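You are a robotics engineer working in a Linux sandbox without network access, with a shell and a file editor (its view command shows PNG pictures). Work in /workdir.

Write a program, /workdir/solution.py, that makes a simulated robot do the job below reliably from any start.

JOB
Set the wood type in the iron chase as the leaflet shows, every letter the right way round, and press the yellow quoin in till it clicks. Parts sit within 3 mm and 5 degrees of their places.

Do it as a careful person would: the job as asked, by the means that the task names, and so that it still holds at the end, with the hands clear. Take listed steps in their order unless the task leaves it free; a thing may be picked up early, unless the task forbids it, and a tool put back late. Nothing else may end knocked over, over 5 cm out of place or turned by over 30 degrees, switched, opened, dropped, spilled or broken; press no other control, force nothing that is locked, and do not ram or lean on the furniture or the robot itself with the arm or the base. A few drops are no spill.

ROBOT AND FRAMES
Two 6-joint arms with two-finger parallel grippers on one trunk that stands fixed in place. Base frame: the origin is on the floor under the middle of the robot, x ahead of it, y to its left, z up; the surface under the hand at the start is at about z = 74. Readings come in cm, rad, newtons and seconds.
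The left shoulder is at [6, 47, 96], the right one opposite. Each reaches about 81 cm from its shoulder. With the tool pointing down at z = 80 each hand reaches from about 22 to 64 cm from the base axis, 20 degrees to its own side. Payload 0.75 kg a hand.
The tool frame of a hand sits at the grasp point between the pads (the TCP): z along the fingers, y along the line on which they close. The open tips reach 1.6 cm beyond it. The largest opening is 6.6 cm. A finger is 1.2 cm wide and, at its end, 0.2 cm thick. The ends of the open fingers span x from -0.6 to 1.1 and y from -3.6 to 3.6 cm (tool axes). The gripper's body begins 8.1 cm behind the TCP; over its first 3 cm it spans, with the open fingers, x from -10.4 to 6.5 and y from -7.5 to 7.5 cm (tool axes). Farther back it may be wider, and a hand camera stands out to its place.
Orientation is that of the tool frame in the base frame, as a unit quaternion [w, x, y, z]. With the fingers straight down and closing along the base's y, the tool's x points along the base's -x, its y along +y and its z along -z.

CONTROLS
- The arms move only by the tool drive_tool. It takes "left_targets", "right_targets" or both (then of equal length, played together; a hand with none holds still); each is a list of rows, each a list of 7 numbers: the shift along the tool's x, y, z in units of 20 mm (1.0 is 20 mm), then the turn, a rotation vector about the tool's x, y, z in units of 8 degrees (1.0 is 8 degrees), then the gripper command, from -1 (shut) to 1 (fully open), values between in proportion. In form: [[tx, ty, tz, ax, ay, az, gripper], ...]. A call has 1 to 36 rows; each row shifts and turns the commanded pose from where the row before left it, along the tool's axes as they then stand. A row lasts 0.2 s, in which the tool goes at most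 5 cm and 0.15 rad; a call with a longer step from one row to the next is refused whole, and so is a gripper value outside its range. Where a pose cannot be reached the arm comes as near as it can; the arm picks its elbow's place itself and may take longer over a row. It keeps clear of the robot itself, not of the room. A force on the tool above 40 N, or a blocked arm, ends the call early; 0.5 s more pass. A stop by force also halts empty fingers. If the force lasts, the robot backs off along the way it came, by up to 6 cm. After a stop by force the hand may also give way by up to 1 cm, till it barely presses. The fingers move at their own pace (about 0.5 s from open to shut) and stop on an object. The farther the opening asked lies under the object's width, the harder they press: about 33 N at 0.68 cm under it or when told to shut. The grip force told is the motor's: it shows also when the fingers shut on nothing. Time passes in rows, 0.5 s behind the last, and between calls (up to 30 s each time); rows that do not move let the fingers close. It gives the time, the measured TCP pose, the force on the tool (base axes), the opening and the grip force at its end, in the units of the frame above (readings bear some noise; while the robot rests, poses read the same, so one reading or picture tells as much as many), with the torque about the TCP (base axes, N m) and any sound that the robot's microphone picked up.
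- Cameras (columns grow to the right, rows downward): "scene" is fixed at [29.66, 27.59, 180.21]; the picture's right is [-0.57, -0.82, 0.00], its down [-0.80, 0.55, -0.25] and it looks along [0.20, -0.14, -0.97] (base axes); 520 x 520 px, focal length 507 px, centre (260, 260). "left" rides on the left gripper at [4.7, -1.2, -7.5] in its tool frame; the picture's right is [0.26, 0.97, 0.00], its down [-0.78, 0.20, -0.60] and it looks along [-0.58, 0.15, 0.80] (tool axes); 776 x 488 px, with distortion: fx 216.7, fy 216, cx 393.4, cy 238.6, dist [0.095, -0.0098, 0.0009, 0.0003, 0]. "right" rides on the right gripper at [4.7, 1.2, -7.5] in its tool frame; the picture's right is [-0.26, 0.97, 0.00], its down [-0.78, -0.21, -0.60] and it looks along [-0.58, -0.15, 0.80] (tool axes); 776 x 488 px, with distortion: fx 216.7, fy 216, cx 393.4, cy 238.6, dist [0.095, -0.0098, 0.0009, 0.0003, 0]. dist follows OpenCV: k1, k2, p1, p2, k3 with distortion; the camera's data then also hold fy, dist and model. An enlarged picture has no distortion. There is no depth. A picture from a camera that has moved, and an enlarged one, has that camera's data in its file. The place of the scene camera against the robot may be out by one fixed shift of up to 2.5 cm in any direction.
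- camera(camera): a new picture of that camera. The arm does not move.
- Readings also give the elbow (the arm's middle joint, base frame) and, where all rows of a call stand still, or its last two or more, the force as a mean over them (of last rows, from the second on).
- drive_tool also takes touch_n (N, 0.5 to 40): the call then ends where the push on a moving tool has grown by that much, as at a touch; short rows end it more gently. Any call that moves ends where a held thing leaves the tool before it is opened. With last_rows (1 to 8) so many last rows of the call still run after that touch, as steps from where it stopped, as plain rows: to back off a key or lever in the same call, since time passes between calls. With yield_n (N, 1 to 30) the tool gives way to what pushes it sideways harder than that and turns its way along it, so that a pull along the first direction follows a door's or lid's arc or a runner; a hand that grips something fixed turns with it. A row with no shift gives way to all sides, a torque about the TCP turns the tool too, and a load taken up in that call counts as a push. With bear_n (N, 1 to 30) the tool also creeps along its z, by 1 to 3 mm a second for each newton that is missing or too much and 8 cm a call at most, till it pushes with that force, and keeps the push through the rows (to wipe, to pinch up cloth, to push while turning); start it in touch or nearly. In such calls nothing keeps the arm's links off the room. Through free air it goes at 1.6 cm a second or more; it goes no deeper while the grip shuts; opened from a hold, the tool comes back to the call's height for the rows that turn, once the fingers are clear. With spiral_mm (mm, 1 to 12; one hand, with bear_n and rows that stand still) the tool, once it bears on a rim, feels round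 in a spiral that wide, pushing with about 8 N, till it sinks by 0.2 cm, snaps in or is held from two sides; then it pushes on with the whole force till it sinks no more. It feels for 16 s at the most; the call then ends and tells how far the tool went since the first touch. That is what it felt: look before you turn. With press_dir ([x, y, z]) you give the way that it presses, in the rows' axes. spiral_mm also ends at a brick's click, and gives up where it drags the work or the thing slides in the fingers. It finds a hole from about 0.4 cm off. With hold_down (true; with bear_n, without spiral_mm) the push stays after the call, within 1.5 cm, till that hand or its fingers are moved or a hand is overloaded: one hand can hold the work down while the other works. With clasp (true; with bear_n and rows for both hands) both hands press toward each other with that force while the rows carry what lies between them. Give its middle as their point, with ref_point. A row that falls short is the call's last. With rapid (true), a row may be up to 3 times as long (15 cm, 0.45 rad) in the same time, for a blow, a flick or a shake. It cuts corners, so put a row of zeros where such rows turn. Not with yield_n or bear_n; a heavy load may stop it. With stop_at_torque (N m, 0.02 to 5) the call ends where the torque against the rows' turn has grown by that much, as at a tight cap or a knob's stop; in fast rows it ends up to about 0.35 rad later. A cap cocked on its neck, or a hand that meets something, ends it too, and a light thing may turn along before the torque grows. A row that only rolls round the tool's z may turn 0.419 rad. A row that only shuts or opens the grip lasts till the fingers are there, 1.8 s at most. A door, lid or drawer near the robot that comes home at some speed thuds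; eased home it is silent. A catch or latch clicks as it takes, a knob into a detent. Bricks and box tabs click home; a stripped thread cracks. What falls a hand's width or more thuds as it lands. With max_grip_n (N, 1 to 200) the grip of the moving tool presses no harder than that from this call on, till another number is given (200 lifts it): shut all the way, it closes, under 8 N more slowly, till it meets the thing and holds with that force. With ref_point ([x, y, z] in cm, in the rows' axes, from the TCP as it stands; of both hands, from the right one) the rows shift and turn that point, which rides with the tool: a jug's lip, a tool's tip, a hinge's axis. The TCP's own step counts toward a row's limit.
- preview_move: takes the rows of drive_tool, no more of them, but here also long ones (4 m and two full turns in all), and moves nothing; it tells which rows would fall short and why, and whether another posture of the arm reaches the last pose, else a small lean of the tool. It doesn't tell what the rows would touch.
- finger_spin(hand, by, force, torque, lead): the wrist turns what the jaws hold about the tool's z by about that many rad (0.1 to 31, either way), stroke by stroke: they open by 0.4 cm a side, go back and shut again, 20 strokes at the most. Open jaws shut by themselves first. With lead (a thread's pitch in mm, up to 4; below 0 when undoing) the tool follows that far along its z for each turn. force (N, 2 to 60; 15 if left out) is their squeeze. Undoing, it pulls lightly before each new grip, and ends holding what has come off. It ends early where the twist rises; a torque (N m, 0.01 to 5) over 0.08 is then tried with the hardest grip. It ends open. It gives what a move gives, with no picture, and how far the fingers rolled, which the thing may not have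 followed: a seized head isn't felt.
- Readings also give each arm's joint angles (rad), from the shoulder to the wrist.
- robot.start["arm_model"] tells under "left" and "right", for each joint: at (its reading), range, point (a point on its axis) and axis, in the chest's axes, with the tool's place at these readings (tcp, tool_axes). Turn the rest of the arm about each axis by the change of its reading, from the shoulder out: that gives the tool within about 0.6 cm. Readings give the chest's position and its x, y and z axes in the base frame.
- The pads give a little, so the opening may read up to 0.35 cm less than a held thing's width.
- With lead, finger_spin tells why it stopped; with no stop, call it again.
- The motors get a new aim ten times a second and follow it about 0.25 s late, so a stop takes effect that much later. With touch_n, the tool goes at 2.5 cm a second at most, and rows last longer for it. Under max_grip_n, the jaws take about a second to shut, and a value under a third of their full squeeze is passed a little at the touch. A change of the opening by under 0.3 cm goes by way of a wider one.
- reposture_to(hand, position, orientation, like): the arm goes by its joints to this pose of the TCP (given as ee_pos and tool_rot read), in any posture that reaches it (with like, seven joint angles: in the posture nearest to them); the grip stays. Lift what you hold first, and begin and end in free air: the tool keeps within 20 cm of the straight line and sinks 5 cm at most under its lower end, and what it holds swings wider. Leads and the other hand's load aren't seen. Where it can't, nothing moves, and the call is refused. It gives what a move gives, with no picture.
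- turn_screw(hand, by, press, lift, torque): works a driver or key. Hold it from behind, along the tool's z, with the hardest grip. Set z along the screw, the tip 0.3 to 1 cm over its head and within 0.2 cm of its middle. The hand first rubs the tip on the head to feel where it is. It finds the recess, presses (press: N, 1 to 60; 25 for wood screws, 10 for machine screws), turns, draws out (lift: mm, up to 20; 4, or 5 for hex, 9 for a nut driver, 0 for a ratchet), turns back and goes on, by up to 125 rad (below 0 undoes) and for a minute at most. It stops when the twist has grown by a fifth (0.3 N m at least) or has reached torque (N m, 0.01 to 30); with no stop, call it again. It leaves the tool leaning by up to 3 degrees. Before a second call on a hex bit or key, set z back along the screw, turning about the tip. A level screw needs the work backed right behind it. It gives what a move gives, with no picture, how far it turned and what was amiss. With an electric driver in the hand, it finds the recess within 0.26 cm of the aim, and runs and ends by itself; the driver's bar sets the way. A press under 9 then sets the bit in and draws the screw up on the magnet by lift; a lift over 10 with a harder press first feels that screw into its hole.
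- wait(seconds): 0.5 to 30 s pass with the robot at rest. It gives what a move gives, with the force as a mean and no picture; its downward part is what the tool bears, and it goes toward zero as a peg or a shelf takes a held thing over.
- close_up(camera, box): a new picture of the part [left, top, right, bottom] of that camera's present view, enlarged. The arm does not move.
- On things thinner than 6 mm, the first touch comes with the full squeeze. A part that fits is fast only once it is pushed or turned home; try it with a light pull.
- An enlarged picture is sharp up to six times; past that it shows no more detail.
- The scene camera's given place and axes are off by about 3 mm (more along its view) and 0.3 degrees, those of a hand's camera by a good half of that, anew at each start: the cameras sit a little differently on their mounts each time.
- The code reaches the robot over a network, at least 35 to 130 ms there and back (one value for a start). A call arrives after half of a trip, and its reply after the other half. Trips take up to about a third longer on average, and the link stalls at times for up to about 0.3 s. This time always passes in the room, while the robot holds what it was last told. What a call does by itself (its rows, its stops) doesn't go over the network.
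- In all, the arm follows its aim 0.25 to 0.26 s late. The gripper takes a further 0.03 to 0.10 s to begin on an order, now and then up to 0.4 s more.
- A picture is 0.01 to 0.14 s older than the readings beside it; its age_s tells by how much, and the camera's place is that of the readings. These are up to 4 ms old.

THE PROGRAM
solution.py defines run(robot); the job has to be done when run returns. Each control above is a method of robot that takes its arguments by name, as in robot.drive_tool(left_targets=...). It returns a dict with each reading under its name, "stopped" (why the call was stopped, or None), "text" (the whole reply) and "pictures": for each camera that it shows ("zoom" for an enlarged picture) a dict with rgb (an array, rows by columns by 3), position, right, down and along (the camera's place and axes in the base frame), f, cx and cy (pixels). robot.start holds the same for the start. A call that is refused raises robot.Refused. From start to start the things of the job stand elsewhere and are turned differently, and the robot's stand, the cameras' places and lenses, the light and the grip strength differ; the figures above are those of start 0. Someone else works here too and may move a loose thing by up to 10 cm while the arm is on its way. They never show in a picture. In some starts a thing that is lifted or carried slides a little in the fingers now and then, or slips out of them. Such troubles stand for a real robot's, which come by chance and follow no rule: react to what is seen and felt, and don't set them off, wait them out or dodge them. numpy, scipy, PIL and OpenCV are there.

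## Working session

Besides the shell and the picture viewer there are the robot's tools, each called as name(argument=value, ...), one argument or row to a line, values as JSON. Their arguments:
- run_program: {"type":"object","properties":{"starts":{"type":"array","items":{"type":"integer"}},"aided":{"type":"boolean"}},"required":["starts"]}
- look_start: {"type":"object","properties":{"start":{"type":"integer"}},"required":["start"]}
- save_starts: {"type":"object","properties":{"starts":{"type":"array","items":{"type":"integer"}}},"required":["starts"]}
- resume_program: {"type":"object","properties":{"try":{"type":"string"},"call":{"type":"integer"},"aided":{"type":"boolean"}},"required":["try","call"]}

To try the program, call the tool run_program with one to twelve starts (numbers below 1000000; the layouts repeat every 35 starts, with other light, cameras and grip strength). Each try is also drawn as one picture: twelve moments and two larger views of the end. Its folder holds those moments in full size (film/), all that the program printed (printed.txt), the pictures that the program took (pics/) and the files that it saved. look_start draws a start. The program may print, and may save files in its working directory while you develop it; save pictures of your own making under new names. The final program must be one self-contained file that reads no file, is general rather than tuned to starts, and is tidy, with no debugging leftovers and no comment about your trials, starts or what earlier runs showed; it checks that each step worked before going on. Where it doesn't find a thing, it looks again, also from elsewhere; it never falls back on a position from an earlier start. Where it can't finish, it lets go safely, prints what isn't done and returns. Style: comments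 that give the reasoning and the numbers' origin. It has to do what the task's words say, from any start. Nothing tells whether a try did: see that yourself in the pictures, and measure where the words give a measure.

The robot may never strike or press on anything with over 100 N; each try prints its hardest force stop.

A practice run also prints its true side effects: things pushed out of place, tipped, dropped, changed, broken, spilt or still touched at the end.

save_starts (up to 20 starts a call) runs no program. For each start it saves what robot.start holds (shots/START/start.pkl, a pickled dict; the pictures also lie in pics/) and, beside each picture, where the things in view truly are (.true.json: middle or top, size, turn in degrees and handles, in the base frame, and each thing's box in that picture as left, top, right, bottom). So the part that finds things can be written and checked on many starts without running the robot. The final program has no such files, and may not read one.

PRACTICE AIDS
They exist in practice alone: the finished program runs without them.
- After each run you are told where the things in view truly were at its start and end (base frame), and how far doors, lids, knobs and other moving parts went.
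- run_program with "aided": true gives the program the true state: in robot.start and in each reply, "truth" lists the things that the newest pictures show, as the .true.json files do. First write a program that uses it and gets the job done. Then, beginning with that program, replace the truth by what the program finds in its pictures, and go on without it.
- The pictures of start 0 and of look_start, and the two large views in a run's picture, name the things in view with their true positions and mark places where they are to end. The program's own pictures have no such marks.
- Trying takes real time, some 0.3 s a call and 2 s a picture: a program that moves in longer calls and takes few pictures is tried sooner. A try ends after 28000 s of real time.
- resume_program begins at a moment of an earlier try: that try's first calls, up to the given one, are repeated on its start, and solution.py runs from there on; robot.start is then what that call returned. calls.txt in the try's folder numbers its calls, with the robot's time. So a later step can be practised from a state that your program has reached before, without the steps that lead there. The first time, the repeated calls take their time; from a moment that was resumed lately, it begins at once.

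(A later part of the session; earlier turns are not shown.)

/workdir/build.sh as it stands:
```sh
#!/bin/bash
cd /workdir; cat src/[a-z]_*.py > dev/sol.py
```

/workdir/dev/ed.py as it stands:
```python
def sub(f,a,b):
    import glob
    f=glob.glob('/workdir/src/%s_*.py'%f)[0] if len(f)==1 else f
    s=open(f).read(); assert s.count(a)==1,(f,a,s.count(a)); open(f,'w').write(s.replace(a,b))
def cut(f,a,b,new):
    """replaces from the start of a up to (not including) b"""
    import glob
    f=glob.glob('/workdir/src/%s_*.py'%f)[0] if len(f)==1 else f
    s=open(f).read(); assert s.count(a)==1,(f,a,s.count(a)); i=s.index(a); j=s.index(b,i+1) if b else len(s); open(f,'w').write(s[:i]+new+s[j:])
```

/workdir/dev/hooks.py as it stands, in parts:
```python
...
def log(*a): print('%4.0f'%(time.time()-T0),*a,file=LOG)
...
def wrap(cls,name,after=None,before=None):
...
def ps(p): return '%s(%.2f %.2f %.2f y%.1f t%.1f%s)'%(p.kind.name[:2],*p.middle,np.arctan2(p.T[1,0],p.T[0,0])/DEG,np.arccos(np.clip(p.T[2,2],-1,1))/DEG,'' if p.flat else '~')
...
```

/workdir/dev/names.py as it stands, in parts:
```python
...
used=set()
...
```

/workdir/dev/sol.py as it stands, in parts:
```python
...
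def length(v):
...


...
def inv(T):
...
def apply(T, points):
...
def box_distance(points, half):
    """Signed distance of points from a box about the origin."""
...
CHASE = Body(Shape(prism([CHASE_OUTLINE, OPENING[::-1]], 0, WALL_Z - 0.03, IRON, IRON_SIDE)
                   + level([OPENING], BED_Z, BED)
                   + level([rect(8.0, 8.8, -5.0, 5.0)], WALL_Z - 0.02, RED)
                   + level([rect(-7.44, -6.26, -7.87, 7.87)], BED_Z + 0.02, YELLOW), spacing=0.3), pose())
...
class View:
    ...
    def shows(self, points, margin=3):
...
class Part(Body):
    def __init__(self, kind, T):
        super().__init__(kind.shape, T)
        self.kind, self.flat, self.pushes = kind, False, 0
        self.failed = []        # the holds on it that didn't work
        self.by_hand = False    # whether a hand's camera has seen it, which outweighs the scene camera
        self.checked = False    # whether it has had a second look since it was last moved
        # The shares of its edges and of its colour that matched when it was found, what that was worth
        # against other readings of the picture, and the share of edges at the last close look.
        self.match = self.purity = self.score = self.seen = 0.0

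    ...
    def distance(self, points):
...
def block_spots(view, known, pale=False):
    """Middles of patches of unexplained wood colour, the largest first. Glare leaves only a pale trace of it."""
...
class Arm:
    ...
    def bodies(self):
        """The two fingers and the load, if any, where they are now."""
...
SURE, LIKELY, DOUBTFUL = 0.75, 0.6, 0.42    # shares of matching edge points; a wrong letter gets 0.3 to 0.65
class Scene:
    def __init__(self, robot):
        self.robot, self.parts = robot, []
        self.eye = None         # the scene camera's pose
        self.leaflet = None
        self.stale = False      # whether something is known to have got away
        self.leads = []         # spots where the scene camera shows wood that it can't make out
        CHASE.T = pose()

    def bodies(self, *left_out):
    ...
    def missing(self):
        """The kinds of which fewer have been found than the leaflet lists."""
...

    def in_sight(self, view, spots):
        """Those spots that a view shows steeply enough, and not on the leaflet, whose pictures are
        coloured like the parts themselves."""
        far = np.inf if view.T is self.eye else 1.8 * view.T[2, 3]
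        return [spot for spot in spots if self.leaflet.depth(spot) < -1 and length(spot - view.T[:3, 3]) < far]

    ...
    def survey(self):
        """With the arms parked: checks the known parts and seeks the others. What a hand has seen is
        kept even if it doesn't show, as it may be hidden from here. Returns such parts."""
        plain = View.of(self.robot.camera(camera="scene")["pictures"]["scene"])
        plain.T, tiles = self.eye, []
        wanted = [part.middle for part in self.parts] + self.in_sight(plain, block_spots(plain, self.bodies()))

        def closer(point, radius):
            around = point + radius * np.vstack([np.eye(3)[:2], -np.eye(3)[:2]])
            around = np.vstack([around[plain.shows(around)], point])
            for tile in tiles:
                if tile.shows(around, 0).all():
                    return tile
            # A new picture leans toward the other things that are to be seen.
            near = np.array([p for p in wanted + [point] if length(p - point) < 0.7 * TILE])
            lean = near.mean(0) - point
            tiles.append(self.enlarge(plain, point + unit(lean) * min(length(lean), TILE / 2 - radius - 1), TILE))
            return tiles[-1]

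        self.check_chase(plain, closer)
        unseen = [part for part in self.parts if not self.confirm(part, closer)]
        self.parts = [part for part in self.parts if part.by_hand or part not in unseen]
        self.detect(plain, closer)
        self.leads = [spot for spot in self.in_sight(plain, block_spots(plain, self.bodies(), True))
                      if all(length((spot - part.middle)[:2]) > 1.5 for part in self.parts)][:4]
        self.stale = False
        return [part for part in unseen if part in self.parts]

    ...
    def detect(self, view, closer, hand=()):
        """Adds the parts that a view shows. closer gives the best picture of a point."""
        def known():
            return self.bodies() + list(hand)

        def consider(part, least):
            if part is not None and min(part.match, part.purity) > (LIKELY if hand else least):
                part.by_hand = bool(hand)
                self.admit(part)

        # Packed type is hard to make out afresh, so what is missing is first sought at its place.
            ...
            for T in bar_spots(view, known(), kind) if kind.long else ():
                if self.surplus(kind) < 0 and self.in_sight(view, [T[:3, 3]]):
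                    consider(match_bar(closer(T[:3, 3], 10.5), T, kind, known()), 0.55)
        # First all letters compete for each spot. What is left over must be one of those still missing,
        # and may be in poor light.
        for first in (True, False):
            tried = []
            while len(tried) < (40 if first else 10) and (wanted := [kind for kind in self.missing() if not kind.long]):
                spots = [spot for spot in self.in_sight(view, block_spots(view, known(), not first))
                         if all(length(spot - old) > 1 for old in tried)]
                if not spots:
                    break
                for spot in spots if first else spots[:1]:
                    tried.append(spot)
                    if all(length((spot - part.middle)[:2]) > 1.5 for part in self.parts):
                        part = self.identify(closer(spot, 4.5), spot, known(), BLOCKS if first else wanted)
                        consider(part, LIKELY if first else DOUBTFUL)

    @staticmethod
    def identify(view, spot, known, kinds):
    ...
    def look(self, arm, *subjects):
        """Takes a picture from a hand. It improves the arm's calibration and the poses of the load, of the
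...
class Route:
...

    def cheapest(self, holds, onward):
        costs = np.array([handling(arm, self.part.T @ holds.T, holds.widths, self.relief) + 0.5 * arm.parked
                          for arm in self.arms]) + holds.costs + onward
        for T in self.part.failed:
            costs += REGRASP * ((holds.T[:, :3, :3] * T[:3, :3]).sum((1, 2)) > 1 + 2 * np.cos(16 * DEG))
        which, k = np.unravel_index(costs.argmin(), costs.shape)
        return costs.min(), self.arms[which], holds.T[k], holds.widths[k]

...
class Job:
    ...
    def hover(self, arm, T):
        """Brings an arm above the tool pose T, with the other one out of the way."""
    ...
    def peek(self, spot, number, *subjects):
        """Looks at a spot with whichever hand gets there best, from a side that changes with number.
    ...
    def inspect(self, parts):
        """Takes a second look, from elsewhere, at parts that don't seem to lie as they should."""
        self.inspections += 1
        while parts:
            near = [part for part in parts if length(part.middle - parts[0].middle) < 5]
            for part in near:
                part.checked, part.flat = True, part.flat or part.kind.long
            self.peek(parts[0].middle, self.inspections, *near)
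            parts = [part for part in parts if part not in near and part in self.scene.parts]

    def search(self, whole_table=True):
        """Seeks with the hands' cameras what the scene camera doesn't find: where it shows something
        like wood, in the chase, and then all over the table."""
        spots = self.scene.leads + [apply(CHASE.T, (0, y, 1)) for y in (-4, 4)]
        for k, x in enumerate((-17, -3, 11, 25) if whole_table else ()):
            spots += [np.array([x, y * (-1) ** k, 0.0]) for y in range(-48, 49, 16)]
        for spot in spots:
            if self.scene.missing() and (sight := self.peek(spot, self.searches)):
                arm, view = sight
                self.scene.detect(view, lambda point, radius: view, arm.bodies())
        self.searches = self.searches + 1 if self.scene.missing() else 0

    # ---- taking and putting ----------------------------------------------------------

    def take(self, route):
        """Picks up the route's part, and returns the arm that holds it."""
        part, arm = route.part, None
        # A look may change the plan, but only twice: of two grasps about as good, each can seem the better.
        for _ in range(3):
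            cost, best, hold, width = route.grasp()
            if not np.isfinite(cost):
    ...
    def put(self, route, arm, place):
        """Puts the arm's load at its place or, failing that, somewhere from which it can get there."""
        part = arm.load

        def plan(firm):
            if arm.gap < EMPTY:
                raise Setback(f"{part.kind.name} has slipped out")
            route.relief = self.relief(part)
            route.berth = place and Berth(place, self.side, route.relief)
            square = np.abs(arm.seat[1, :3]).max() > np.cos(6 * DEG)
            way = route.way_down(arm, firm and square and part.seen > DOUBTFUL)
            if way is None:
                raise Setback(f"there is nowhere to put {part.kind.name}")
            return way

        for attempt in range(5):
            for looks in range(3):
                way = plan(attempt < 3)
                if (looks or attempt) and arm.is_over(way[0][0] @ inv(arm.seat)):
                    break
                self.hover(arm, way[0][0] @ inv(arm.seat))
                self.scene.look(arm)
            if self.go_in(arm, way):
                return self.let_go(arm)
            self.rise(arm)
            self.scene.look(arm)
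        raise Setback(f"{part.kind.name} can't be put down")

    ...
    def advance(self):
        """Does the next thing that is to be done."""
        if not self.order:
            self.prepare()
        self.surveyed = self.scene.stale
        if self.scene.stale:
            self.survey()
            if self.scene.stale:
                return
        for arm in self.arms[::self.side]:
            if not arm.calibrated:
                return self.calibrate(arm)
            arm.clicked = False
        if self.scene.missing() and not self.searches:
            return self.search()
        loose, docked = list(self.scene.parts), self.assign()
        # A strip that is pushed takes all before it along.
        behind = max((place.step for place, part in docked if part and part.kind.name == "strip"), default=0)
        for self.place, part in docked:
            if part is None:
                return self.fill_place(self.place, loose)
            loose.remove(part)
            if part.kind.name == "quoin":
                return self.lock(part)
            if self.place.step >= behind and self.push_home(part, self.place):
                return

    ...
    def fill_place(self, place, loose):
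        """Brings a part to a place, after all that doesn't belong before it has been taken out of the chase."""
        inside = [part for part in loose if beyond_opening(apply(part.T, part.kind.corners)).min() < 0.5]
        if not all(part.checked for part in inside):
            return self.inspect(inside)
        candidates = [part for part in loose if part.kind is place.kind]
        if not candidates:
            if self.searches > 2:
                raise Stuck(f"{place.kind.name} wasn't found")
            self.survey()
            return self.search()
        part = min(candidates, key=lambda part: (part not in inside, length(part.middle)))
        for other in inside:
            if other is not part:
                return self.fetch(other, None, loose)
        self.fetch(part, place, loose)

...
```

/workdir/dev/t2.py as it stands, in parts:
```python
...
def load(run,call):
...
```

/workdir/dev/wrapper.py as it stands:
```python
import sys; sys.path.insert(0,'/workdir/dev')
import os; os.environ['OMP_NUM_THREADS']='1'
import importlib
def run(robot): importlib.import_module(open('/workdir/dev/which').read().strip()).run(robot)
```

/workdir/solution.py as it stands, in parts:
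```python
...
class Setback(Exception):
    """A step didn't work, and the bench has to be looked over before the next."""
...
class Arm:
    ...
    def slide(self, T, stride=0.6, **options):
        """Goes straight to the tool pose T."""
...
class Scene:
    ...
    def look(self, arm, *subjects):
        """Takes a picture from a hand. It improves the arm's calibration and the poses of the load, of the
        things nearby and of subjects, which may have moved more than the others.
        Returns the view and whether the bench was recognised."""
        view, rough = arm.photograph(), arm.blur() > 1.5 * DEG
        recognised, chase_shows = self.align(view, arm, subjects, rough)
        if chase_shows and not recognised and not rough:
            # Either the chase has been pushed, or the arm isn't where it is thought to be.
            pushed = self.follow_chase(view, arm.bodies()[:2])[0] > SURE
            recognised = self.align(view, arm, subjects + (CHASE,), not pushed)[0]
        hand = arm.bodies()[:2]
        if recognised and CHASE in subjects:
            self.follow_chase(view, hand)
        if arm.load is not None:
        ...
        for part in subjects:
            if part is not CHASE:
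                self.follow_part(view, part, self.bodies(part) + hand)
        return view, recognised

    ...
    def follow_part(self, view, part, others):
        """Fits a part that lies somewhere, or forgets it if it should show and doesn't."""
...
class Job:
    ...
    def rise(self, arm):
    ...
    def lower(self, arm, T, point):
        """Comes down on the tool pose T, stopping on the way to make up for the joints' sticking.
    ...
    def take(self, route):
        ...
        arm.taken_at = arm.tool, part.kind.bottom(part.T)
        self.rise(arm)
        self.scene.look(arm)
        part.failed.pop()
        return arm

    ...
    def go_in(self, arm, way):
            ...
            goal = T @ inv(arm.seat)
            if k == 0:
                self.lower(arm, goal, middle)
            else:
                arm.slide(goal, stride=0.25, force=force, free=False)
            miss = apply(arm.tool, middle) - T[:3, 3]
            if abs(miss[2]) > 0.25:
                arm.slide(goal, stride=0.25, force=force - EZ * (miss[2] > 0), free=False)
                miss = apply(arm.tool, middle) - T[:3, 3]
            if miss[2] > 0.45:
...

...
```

View /tmp/b.png

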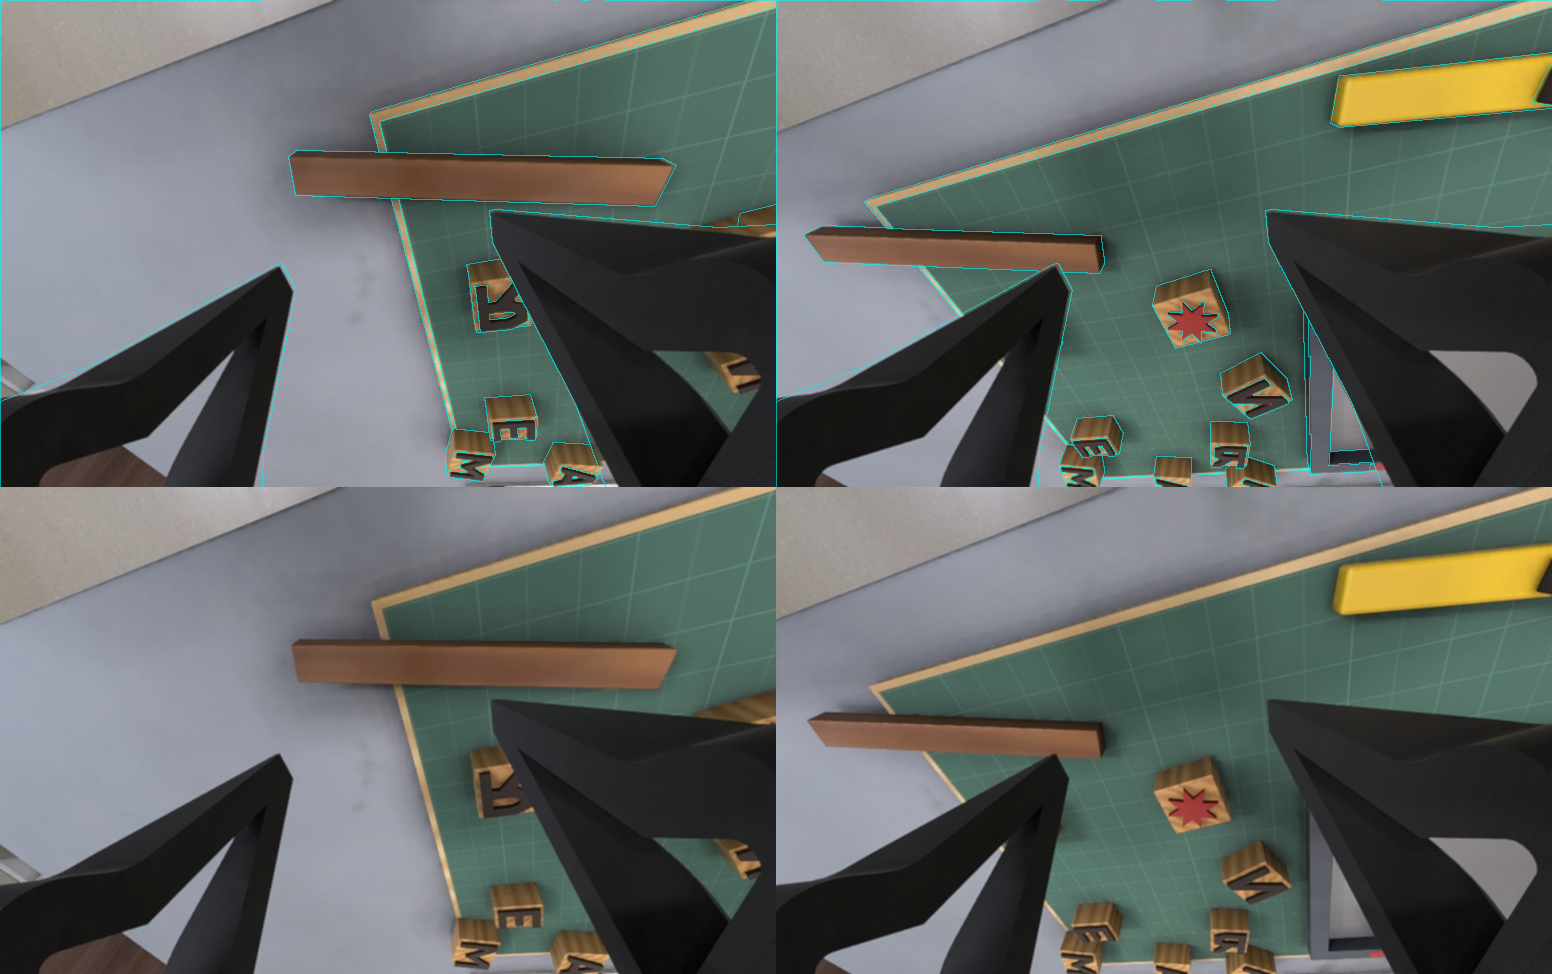

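```bash
cd /workdir/dev; python3 - <<'E'
from ed import *
sub('d','''        self.checked = False    # whether it has had a second look since it was last moved
''','''        self.checked = False    # whether it has had a second look since it was last moved
        self.doubtful = False   # whether it may be something else, such as the end of a bar that is mostly hidden
''')
sub('g','''        self.leads = []         # spots where the scene camera shows wood that it can't make out
''','''        self.leads = []         # spots where a camera has shown wood that couldn't be made out
''')
sub('g','''    def in_sight(self, view, spots):
''','''    def doubtful(self):
        return [part for part in self.parts if part.doubtful]

    def is_vacant(self, spot):
        return all(length((spot - part.middle)[:2]) > 1.5 and part.distance(spot) > 0.3 for part in self.parts)

    def strays(self, view, hand=(), pale=False):
        """Spots where a view shows wood that nothing known accounts for."""
        return self.in_sight(view, block_spots(view, self.bodies() + list(hand), pale))

    def in_sight(self, view, spots):
''')
sub('g','''        plain.T, tiles = self.eye, []
        wanted = [part.middle for part in self.parts] + self.in_sight(plain, block_spots(plain, self.bodies()))
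''','''        plain.T, tiles, self.leads = self.eye, [], []
        wanted = [part.middle for part in self.parts] + self.strays(plain)
''')
sub('g','''        self.leads = [spot for spot in self.in_sight(plain, block_spots(plain, self.bodies(), True))
                      if all(length((spot - part.middle)[:2]) > 1.5 for part in self.parts)][:4]
''','')
sub('g','''        """Adds the parts that a view shows. closer gives the best picture of a point."""
''','''        """Adds the parts that a view shows, and leads for the rest. closer gives the best picture of a point."""
''')
sub('g','''                part.by_hand = bool(hand)
''','''                # A hand's camera often catches no more than a corner, beside a finger or at the picture's edge.
                part.by_hand = bool(hand)
                part.doubtful = part.by_hand or part.match < LIKELY or not (part.upright or part.kind.long)
''')
sub('g','''                spots = [spot for spot in self.in_sight(view, block_spots(view, known(), not first))
                         if all(length(spot - old) > 1 for old in tried)]
''','''                spots = [spot for spot in self.strays(view, hand, not first)
                         if all(length(spot - old) > 1 for old in tried)]
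''')
sub('g','''                        consider(part, LIKELY if first else DOUBTFUL)
''','''                        consider(part, LIKELY if first else DOUBTFUL)
        self.leads += [spot for spot in self.strays(view, hand, not hand) if self.is_vacant(spot)][:4]
''')
sub('h','''    def cheapest(self, holds, onward):
''','''    def avoid(self, spots):
        """Gives up the resting places near spots where something unknown lies, which may be a block's edge."""
        for spot in spots if self.rests is not None and len(self.rests) else ():
            self.to_come[box_distance(apply(inv(self.rests), [spot])[:, 0], self.part.kind.half) < 4] = np.inf

    def cheapest(self, holds, onward):
''')
sub('i','''                part.checked, part.flat = True, part.flat or part.kind.long
''','''                part.checked, part.doubtful, part.flat = True, False, part.flat or part.kind.long
''')
cut('i','''    def search(self, whole_table=True):''','''    # ---- taking and putting''','''    def search(self, whole_table=True):
        """Seeks with the hands' cameras what the scene camera doesn't find or isn't sure of: where any
        camera has shown something like wood, in the chase, and then all over the table."""
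        spots, followed = [apply(CHASE.T, (0, y, 1)) for y in (-4, 4)], []
        for k, x in enumerate((-17, -3, 11, 25) if whole_table else ()):
            spots += [np.array([x, y * (-1) ** k, 0.0]) for y in range(-48, 49, 16)]
        while True:
            self.scene.leads += [part.middle for part in self.scene.doubtful()]
            self.inspect(self.scene.doubtful())
            if not (spots and self.scene.missing()):
                break
            leads = [lead for lead in self.scene.leads if len(followed) < 12 and self.scene.is_vacant(lead)
                     and all(length(lead - old) > 3 for old in followed)]
            followed += leads[:1]
            if sight := self.peek(leads[0] if leads else spots.pop(0), self.searches):
                arm, view = sight
                self.scene.detect(view, lambda point, radius: view, arm.bodies())
        self.searches = self.searches + 1 if self.scene.missing() else 0

''')
sub('i','''                self.hover(arm, way[0][0] @ inv(arm.seat))
                self.scene.look(arm)
''','''                self.hover(arm, way[0][0] @ inv(arm.seat))
                route.avoid(self.scene.strays(self.scene.look(arm)[0], arm.bodies()[:2]))
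''')
sub('i','''        if self.scene.missing() and not self.searches:
''','''        if (self.scene.missing() or self.scene.doubtful()) and self.searches < 2:
''')
sub('i','''            if self.searches > 2:
''','''            if self.searches > 3:
''')
E
cd ..; ./build.sh; python3 dev/names.py; diff dev/final_037.py dev/sol.py | head -120
```

```text
shadows a in turn_between
shadows side in prism
shadows a in prism
shadows a in __init__
shadows name in __init__
undefined self in top
undefined T in top
shadows name in __init__
shadows side in finger_rings
shadows side in build_finger
shadows side in fingers
shadows side in hand_outline
shadows side in clip_loop
shadows a in __init__
shadows a in summit
shadows kind in __init__
shadows kind in stencils
shadows side in genexpr
shadows a in spins
shadows kind in match_block
shadows kind in match_bar
shadows kind in bar_spots
shadows name in __init__
shadows a in send
shadows kind in missing
shadows kind in surplus
shadows kind in detect
shadows kind in fitted
shadows kind in list_holds
shadows side in awkward_holds
shadows kind in resting_places
shadows side in __init__
shadows kind in __init__
shadows kind in way_in
unused globals []
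unused methods []
long lines 0
686a687
>         self.doubtful = False   # whether it may be something else, such as the end of a bar that is mostly hidden
1313c1314
<         self.leads = []         # spots where the scene camera shows wood that it can't make out
---
>         self.leads = []         # spots where a camera has shown wood that couldn't be made out
1325a1327,1336
>     def doubtful(self):
>         return [part for part in self.parts if part.doubtful]
> 
>     def is_vacant(self, spot):
>         return all(length((spot - part.middle)[:2]) > 1.5 and part.distance(spot) > 0.3 for part in self.parts)
> 
>     def strays(self, view, hand=(), pale=False):
>         """Spots where a view shows wood that nothing known accounts for."""
>         return self.in_sight(view, block_spots(view, self.bodies() + list(hand), pale))
> 
1383,1384c1394,1395
<         plain.T, tiles = self.eye, []
<         wanted = [part.middle for part in self.parts] + self.in_sight(plain, block_spots(plain, self.bodies()))
---
>         plain.T, tiles, self.leads = self.eye, [], []
>         wanted = [part.middle for part in self.parts] + self.strays(plain)
1402,1403d1412
<         self.leads = [spot for spot in self.in_sight(plain, block_spots(plain, self.bodies(), True))
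<                       if all(length((spot - part.middle)[:2]) > 1.5 for part in self.parts)][:4]
1446c1455
<         """Adds the parts that a view shows. closer gives the best picture of a point."""
---
>         """Adds the parts that a view shows, and leads for the rest. closer gives the best picture of a point."""
1451a1461
>                 # A hand's camera often catches no more than a corner, beside a finger or at the picture's edge.
1452a1463
>                 part.doubtful = part.by_hand or part.match < LIKELY or not (part.upright or part.kind.long)
1474c1485
<                 spots = [spot for spot in self.in_sight(view, block_spots(view, known(), not first))
---
>                 spots = [spot for spot in self.strays(view, hand, not first)
1482a1494
>         self.leads += [spot for spot in self.strays(view, hand, not hand) if self.is_vacant(spot)][:4]
1897a1910,1914
>     def avoid(self, spots):
>         """Gives up the resting places near spots where something unknown lies, which may be a block's edge."""
>         for spot in spots if self.rests is not None and len(self.rests) else ():
>             self.to_come[box_distance(apply(inv(self.rests), [spot])[:, 0], self.part.kind.half) < 4] = np.inf
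> 
2080c2097
<                 part.checked, part.flat = True, part.flat or part.kind.long
---
>                 part.checked, part.doubtful, part.flat = True, False, part.flat or part.kind.long
2085,2087c2102,2104
<         """Seeks with the hands' cameras what the scene camera doesn't find: where it shows something
<         like wood, in the chase, and then all over the table."""
<         spots = self.scene.leads + [apply(CHASE.T, (0, y, 1)) for y in (-4, 4)]
---
>         """Seeks with the hands' cameras what the scene camera doesn't find or isn't sure of: where any
>         camera has shown something like wood, in the chase, and then all over the table."""
>         spots, followed = [apply(CHASE.T, (0, y, 1)) for y in (-4, 4)], []
2090,2091c2107,2115
<         for spot in spots:
<             if self.scene.missing() and (sight := self.peek(spot, self.searches)):
---
>         while True:
>             self.scene.leads += [part.middle for part in self.scene.doubtful()]
>             self.inspect(self.scene.doubtful())
>             if not (spots and self.scene.missing()):
>                 break
>             leads = [lead for lead in self.scene.leads if len(followed) < 12 and self.scene.is_vacant(lead)
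>                      and all(length(lead - old) > 3 for old in followed)]
>             followed += leads[:1]
>             if sight := self.peek(leads[0] if leads else spots.pop(0), self.searches):
2170c2194
<                 self.scene.look(arm)
---
>                 route.avoid(self.scene.strays(self.scene.look(arm)[0], arm.bodies()[:2]))
2291c2315
<         if self.scene.missing() and not self.searches:
---
>         if (self.scene.missing() or self.scene.doubtful()) and self.searches < 2:
2321c2345
<             if self.searches > 2:
---
>             if self.searches > 3:
```

```bash
cd /workdir; sed -n '/^class Berth/,/^class Route/p' dev/sol.py; grep -h "slide" runs/034_start2*/log.txt | awk '{print}' | python3 -c "
import sys,re,numpy as np
z=[]
for l in sys.stdin:
    m=re.search(r'miss \[([^\]]*)\]',l)
    if m: z.append(float(m.group(1).split()[2]))
z=np.array(z); print(len(z),np.histogram(z,[-2,-.45,-.25,0,.25,.45,.6,.9,1.2,3]))"; grep -h " lower " runs/034_start2*/log.txt | python3 -c "
import sys,re,numpy as np
z=[]
for l in sys.stdin:
    m=re.search(r'\[([^\]]*)\]',l)
    if m: z.append(float(m.group(1).split()[2]))
z=np.array(z); print(len(z),np.histogram(z,[-2,-.45,-.25,0,.25,.45,.6,.9,1.2,3]))"
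```

```text
class Berth:
    """The ways to bring a part to its place. side (1 or -1) is the way along y that its row is packed.
    A way lists the part's poses with the force on the way to each; the fingers open at the last."""

    def __init__(self, place, side, relief):
        self.place, self.side, self.relief = place, side, relief
        kind, self.ways, costs = place.kind, [], []
        home = shifted(place.in_chase, (0, 0.1 * side, 0))
        if kind.name == "quoin":
            options = [(0, 0, 0, 0)]
        elif kind.long:
            # A finger has to fit between the strip and the row before it; the strip is pushed home after.
            options = [(back, tilt, LET_GO, 1.5 * (back - 1.5) + tilt / 5)
                       for back in (1.5, 2.0, 2.5) for tilt in (0, 10)]
        else:
            # Out of reach otherwise, a block is tipped back a little, or left short and pushed home.
            options = [(back, tilt, lift, (2.5 + back) * (back > 0) + tilt / 4 + 6 * (lift - LET_GO))
                       for back in (0, 1.0, 1.7, 2.4) for tilt in (0, 8, 15) for lift in (LET_GO, 0.35, 0.6)]
        for back, tilt, lift, cost in options:
            T = shifted(home, (-back, 0, lift))
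            way = self.way_in(turned(T, -tilt * DEG * EY, apply(T, kind.half * (-1, 0, -1))), back == 0)
            for like in kind.likes if way else ():
                self.ways.append([(CHASE.T @ T @ pose(R=like), CHASE.T[:3, :3] @ force) for T, force in way])
                costs.append(cost)
        self.costs = np.array(costs)

    def is_free(self, T):
        half = self.place.kind.half
        bottom = [(x, y, -1) for x in np.linspace(-1, 1, 5) for y in np.linspace(-1, 1, 25 if half[1] > 5 else 7)]
        points = apply(CHASE.T @ T, bottom * half)
        return (points[:, 2] > self.relief.heights(points, 1)).all()

    def way_in(self, T, snug):
        """There are only 2 mm to spare in the chase, less than the arm's scatter, so a part comes down
        well clear and is then pressed against what it is to lie beside."""
        kind, along = self.place.kind, self.side * EY
        ahead, aside = NUDGE * EX * snug, NUDGE * along
        if kind.name == "quoin":
            # Its low end dips in first. Row 3 stands above the wall, so the quoin can be laid against that.
            tipped = shifted(turned(T, -self.side * 5 * DEG * EX, T[:3, 3]), 0.15 * EX + 1.3 * EZ)
            above = shifted(T, (WALL_Z - BED_Z + 0.35) * EZ - 0.5 * along)
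            return [(shifted(above, -0.6 * EX), NO_FORCE), (shifted(above, 0.15 * EX), 1.5 * ahead),
                    (shifted(tipped, -0.5 * along), ahead), (tipped, ahead + aside),
                    (shifted(T, 0.15 * EX + 0.4 * EZ), 0.6 * (ahead + aside))]
        if kind.long:
            tipped = shifted(turned(T, -self.side * 6 * DEG * EX, T[:3, 3]), 1.05 * EZ)
            return [(shifted(tipped, -0.6 * along), NO_FORCE), (tipped, aside), (T, 0.7 * aside)]
        shifts = sorted(itertools.product((0.5, 0.75, 1.0), (0.5, 0.75, 1.0, 1.3)), key=sum)
        for dx, dy in shifts:
            entry = shifted(T, -dx * EX * snug - dy * along + 0.1 * EZ)
            if self.is_free(entry):
                return [(entry, NO_FORCE), (T, ahead + aside)]
        # The last block of a row starts above the wall and slides down along its neighbour.
        rise = WALL_Z + 0.4 - kind.bottom(T)
        for dy in (0.5, 0.75, 1.0, 1.3, 1.7):
            short = shifted(T, -0.45 * EX * snug)
            entry = shifted(short, rise * EZ - dy * along)
            if self.is_free(entry):
                return [(entry, NO_FORCE), (shifted(short, rise * EZ), 1.3 * aside),
                        (short, aside), (T, ahead + 0.5 * aside)]
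        return None

    def best_ways(self, arm, holds, widths):
        """For each hold, the cost and the number of its best way."""
        best, which = np.full(len(holds), np.inf), np.zeros(len(holds), int)
        for k in np.argsort(self.costs):
            # Among many holds, those that are good enough or hopeless aren't tried further.
            use = np.nonzero((best > self.costs[k] + 1) | (len(holds) == 1))[0]
            if not len(use) or best.min() <= self.costs[k] - REGRASP:
                break
            first, last = (self.ways[k][n][0] @ holds[use] for n in (0, -1))
            costs = handling(arm, last, widths[use], self.relief, self.costs[k])
            costs = (2 * costs + crowding(first, widths[use], self.relief, posture(arm, first) + self.costs[k])) / 3
            which[use[costs < best[use]]] = k
            best[use] = np.minimum(best[use], costs)
        return best, which


class Route:
534 (array([  6,  23, 144, 294,  50,   6,   7,   3,   1]), array([-2.  , -0.45, -0.25,  0.  ,  0.25,  0.45,  0.6 ,  0.9 ,  1.2 ,
        3.  ]))
609 (array([  1,  11, 271, 314,   8,   0,   4,   0,   0]), array([-2.  , -0.45, -0.25,  0.  ,  0.25,  0.45,  0.6 ,  0.9 ,  1.2 ,
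        3.  ]))
```

```bash
cd /workdir/dev; python3 - <<'E'
from ed import *
sub('i','''            if k == 0:
                self.lower(arm, goal, middle)
            else:
                arm.slide(goal, stride=0.25, force=force, free=False)
''','''            if k:
                arm.slide(goal, stride=0.25, force=force, free=False)
            elif self.lower(arm, goal, middle)[2] > 0.9:    # more than sticking joints account for
                return False
''')
sub('i','''            self.rise(arm)
            self.scene.look(arm)
        raise Setback(f"{part.kind.name} can't be put down")
''','''            if len(way) == 1:
                route.avoid([way[0][0][:3, 3]])
            self.rise(arm)
            self.scene.look(arm)
        raise Setback(f"{part.kind.name} can't be put down")
''')
sub('g','''            if part is not CHASE:
                self.follow_part(''','''            if part in self.parts:
                self.follow_part(''')
E
cd ..; ./build.sh; cat > dev/x6.py <<'E'
from hooks import *
import x2
def before_avoid(R,spots): R._n=0 if R.to_come is None else np.isfinite(R.to_come).sum()
def after_avoid(r,R,spots):
    if len(spots): log('  AVOID',[tuple(np.round(s[:2],1).tolist()) for s in spots],R._n,'->',0 if R.to_come is None else np.isfinite(R.to_come).sum())
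wrap(Route,'avoid',after_avoid,before_avoid)
wrap(Scene,'detect',lambda r,S,v,c,hand=():hand and log('  detect missing',[k.name for k in S.missing()],'doubt',[ps(p) for p in S.doubtful()],'leads',len(S.leads)))
run=x2.run
E
echo x6 > dev/which; cp dev/wrapper.py solution.py
python3 - <<'E'
import json,glob,numpy as np
seen={}
for f in sorted(glob.glob('/workdir/runs/*/pics/000_scene.json')):
    s=int(f.split('start')[1].split('/')[0]); j=json.load(open(f)); seen[s]=(j['position'],j['along'])
L=sorted(seen,key=lambda s:-seen[s][1][2])
for s in L[:30]: print(s,seen[s])
print(len(seen))
E
```

```text
222 ([15.16, -100.97, 118.69], [0.2742, 0.92, -0.2802])
58 ([28.59, -76.59, 133.7], [0.1718, 0.7894, -0.5894])
232 ([-32.35, -97.51, 187.49], [0.4594, 0.6309, -0.6253])
134 ([14.44, -137.97, 186.87], [0.1575, 0.755, -0.6365])
104 ([14.5, 78.18, 139.49], [0.3138, -0.6642, -0.6785])
151 ([17.27, -76.25, 137.54], [0.3081, 0.6633, -0.682])
110 ([-19.62, -96.79, 205.21], [0.3739, 0.6007, -0.7067])
119 ([-40.55, -86.27, 206.11], [0.4506, 0.5063, -0.7353])
114 ([37.75, 70.73, 151.35], [0.1036, -0.6621, -0.7422])
103 ([-24.11, 66.48, 186.15], [0.4401, -0.4456, -0.7796])
55 ([-20.27, -84.59, 218.53], [0.3613, 0.4794, -0.7997])
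29 ([10.67, -60.23, 156.87], [0.295, 0.5215, -0.8006])
26 ([1.88, -89.61, 223.96], [0.2353, 0.5179, -0.8224])
223 ([-11.59, -48.26, 190.86], [0.3746, 0.3978, -0.8376])
224 ([14.31, 30.46, 172.38], [0.2619, -0.3217, -0.9099])
216 ([-11.43, 15.03, 212.49], [0.3355, -0.2419, -0.9104])
231 ([7.91, 30.36, 173.16], [0.3621, -0.1854, -0.9135])
14 ([8.25, -38.66, 204.63], [0.2294, 0.3187, -0.9197])
233 ([11.37, 34.61, 204.25], [0.2431, -0.2906, -0.9254])
221 ([-1.37, -2.58, 207.69], [0.3774, 0.0008, -0.926])
4 ([15.74, -21.01, 173.19], [0.2396, 0.2862, -0.9277])
203 ([13.72, 21.22, 175.98], [0.3619, -0.0603, -0.9303])
24 ([16.27, 27.89, 183.68], [0.238, -0.2709, -0.9327])
201 ([20.82, -28.89, 173.86], [0.1951, 0.2887, -0.9373])
206 ([5.89, -5.74, 212.02], [0.2629, 0.228, -0.9375])
5 ([12.03, 37.67, 181.99], [0.2305, -0.234, -0.9445])
227 ([8.41, -20.91, 211.83], [0.2335, 0.2247, -0.946])
35 ([27.95, 38.43, 176.93], [0.1994, -0.2504, -0.9474])
15 ([22.26, 26.89, 174.61], [0.2192, -0.229, -0.9484])
208 ([20.03, -24.73, 181.05], [0.1069, 0.2903, -0.9509])
67
```

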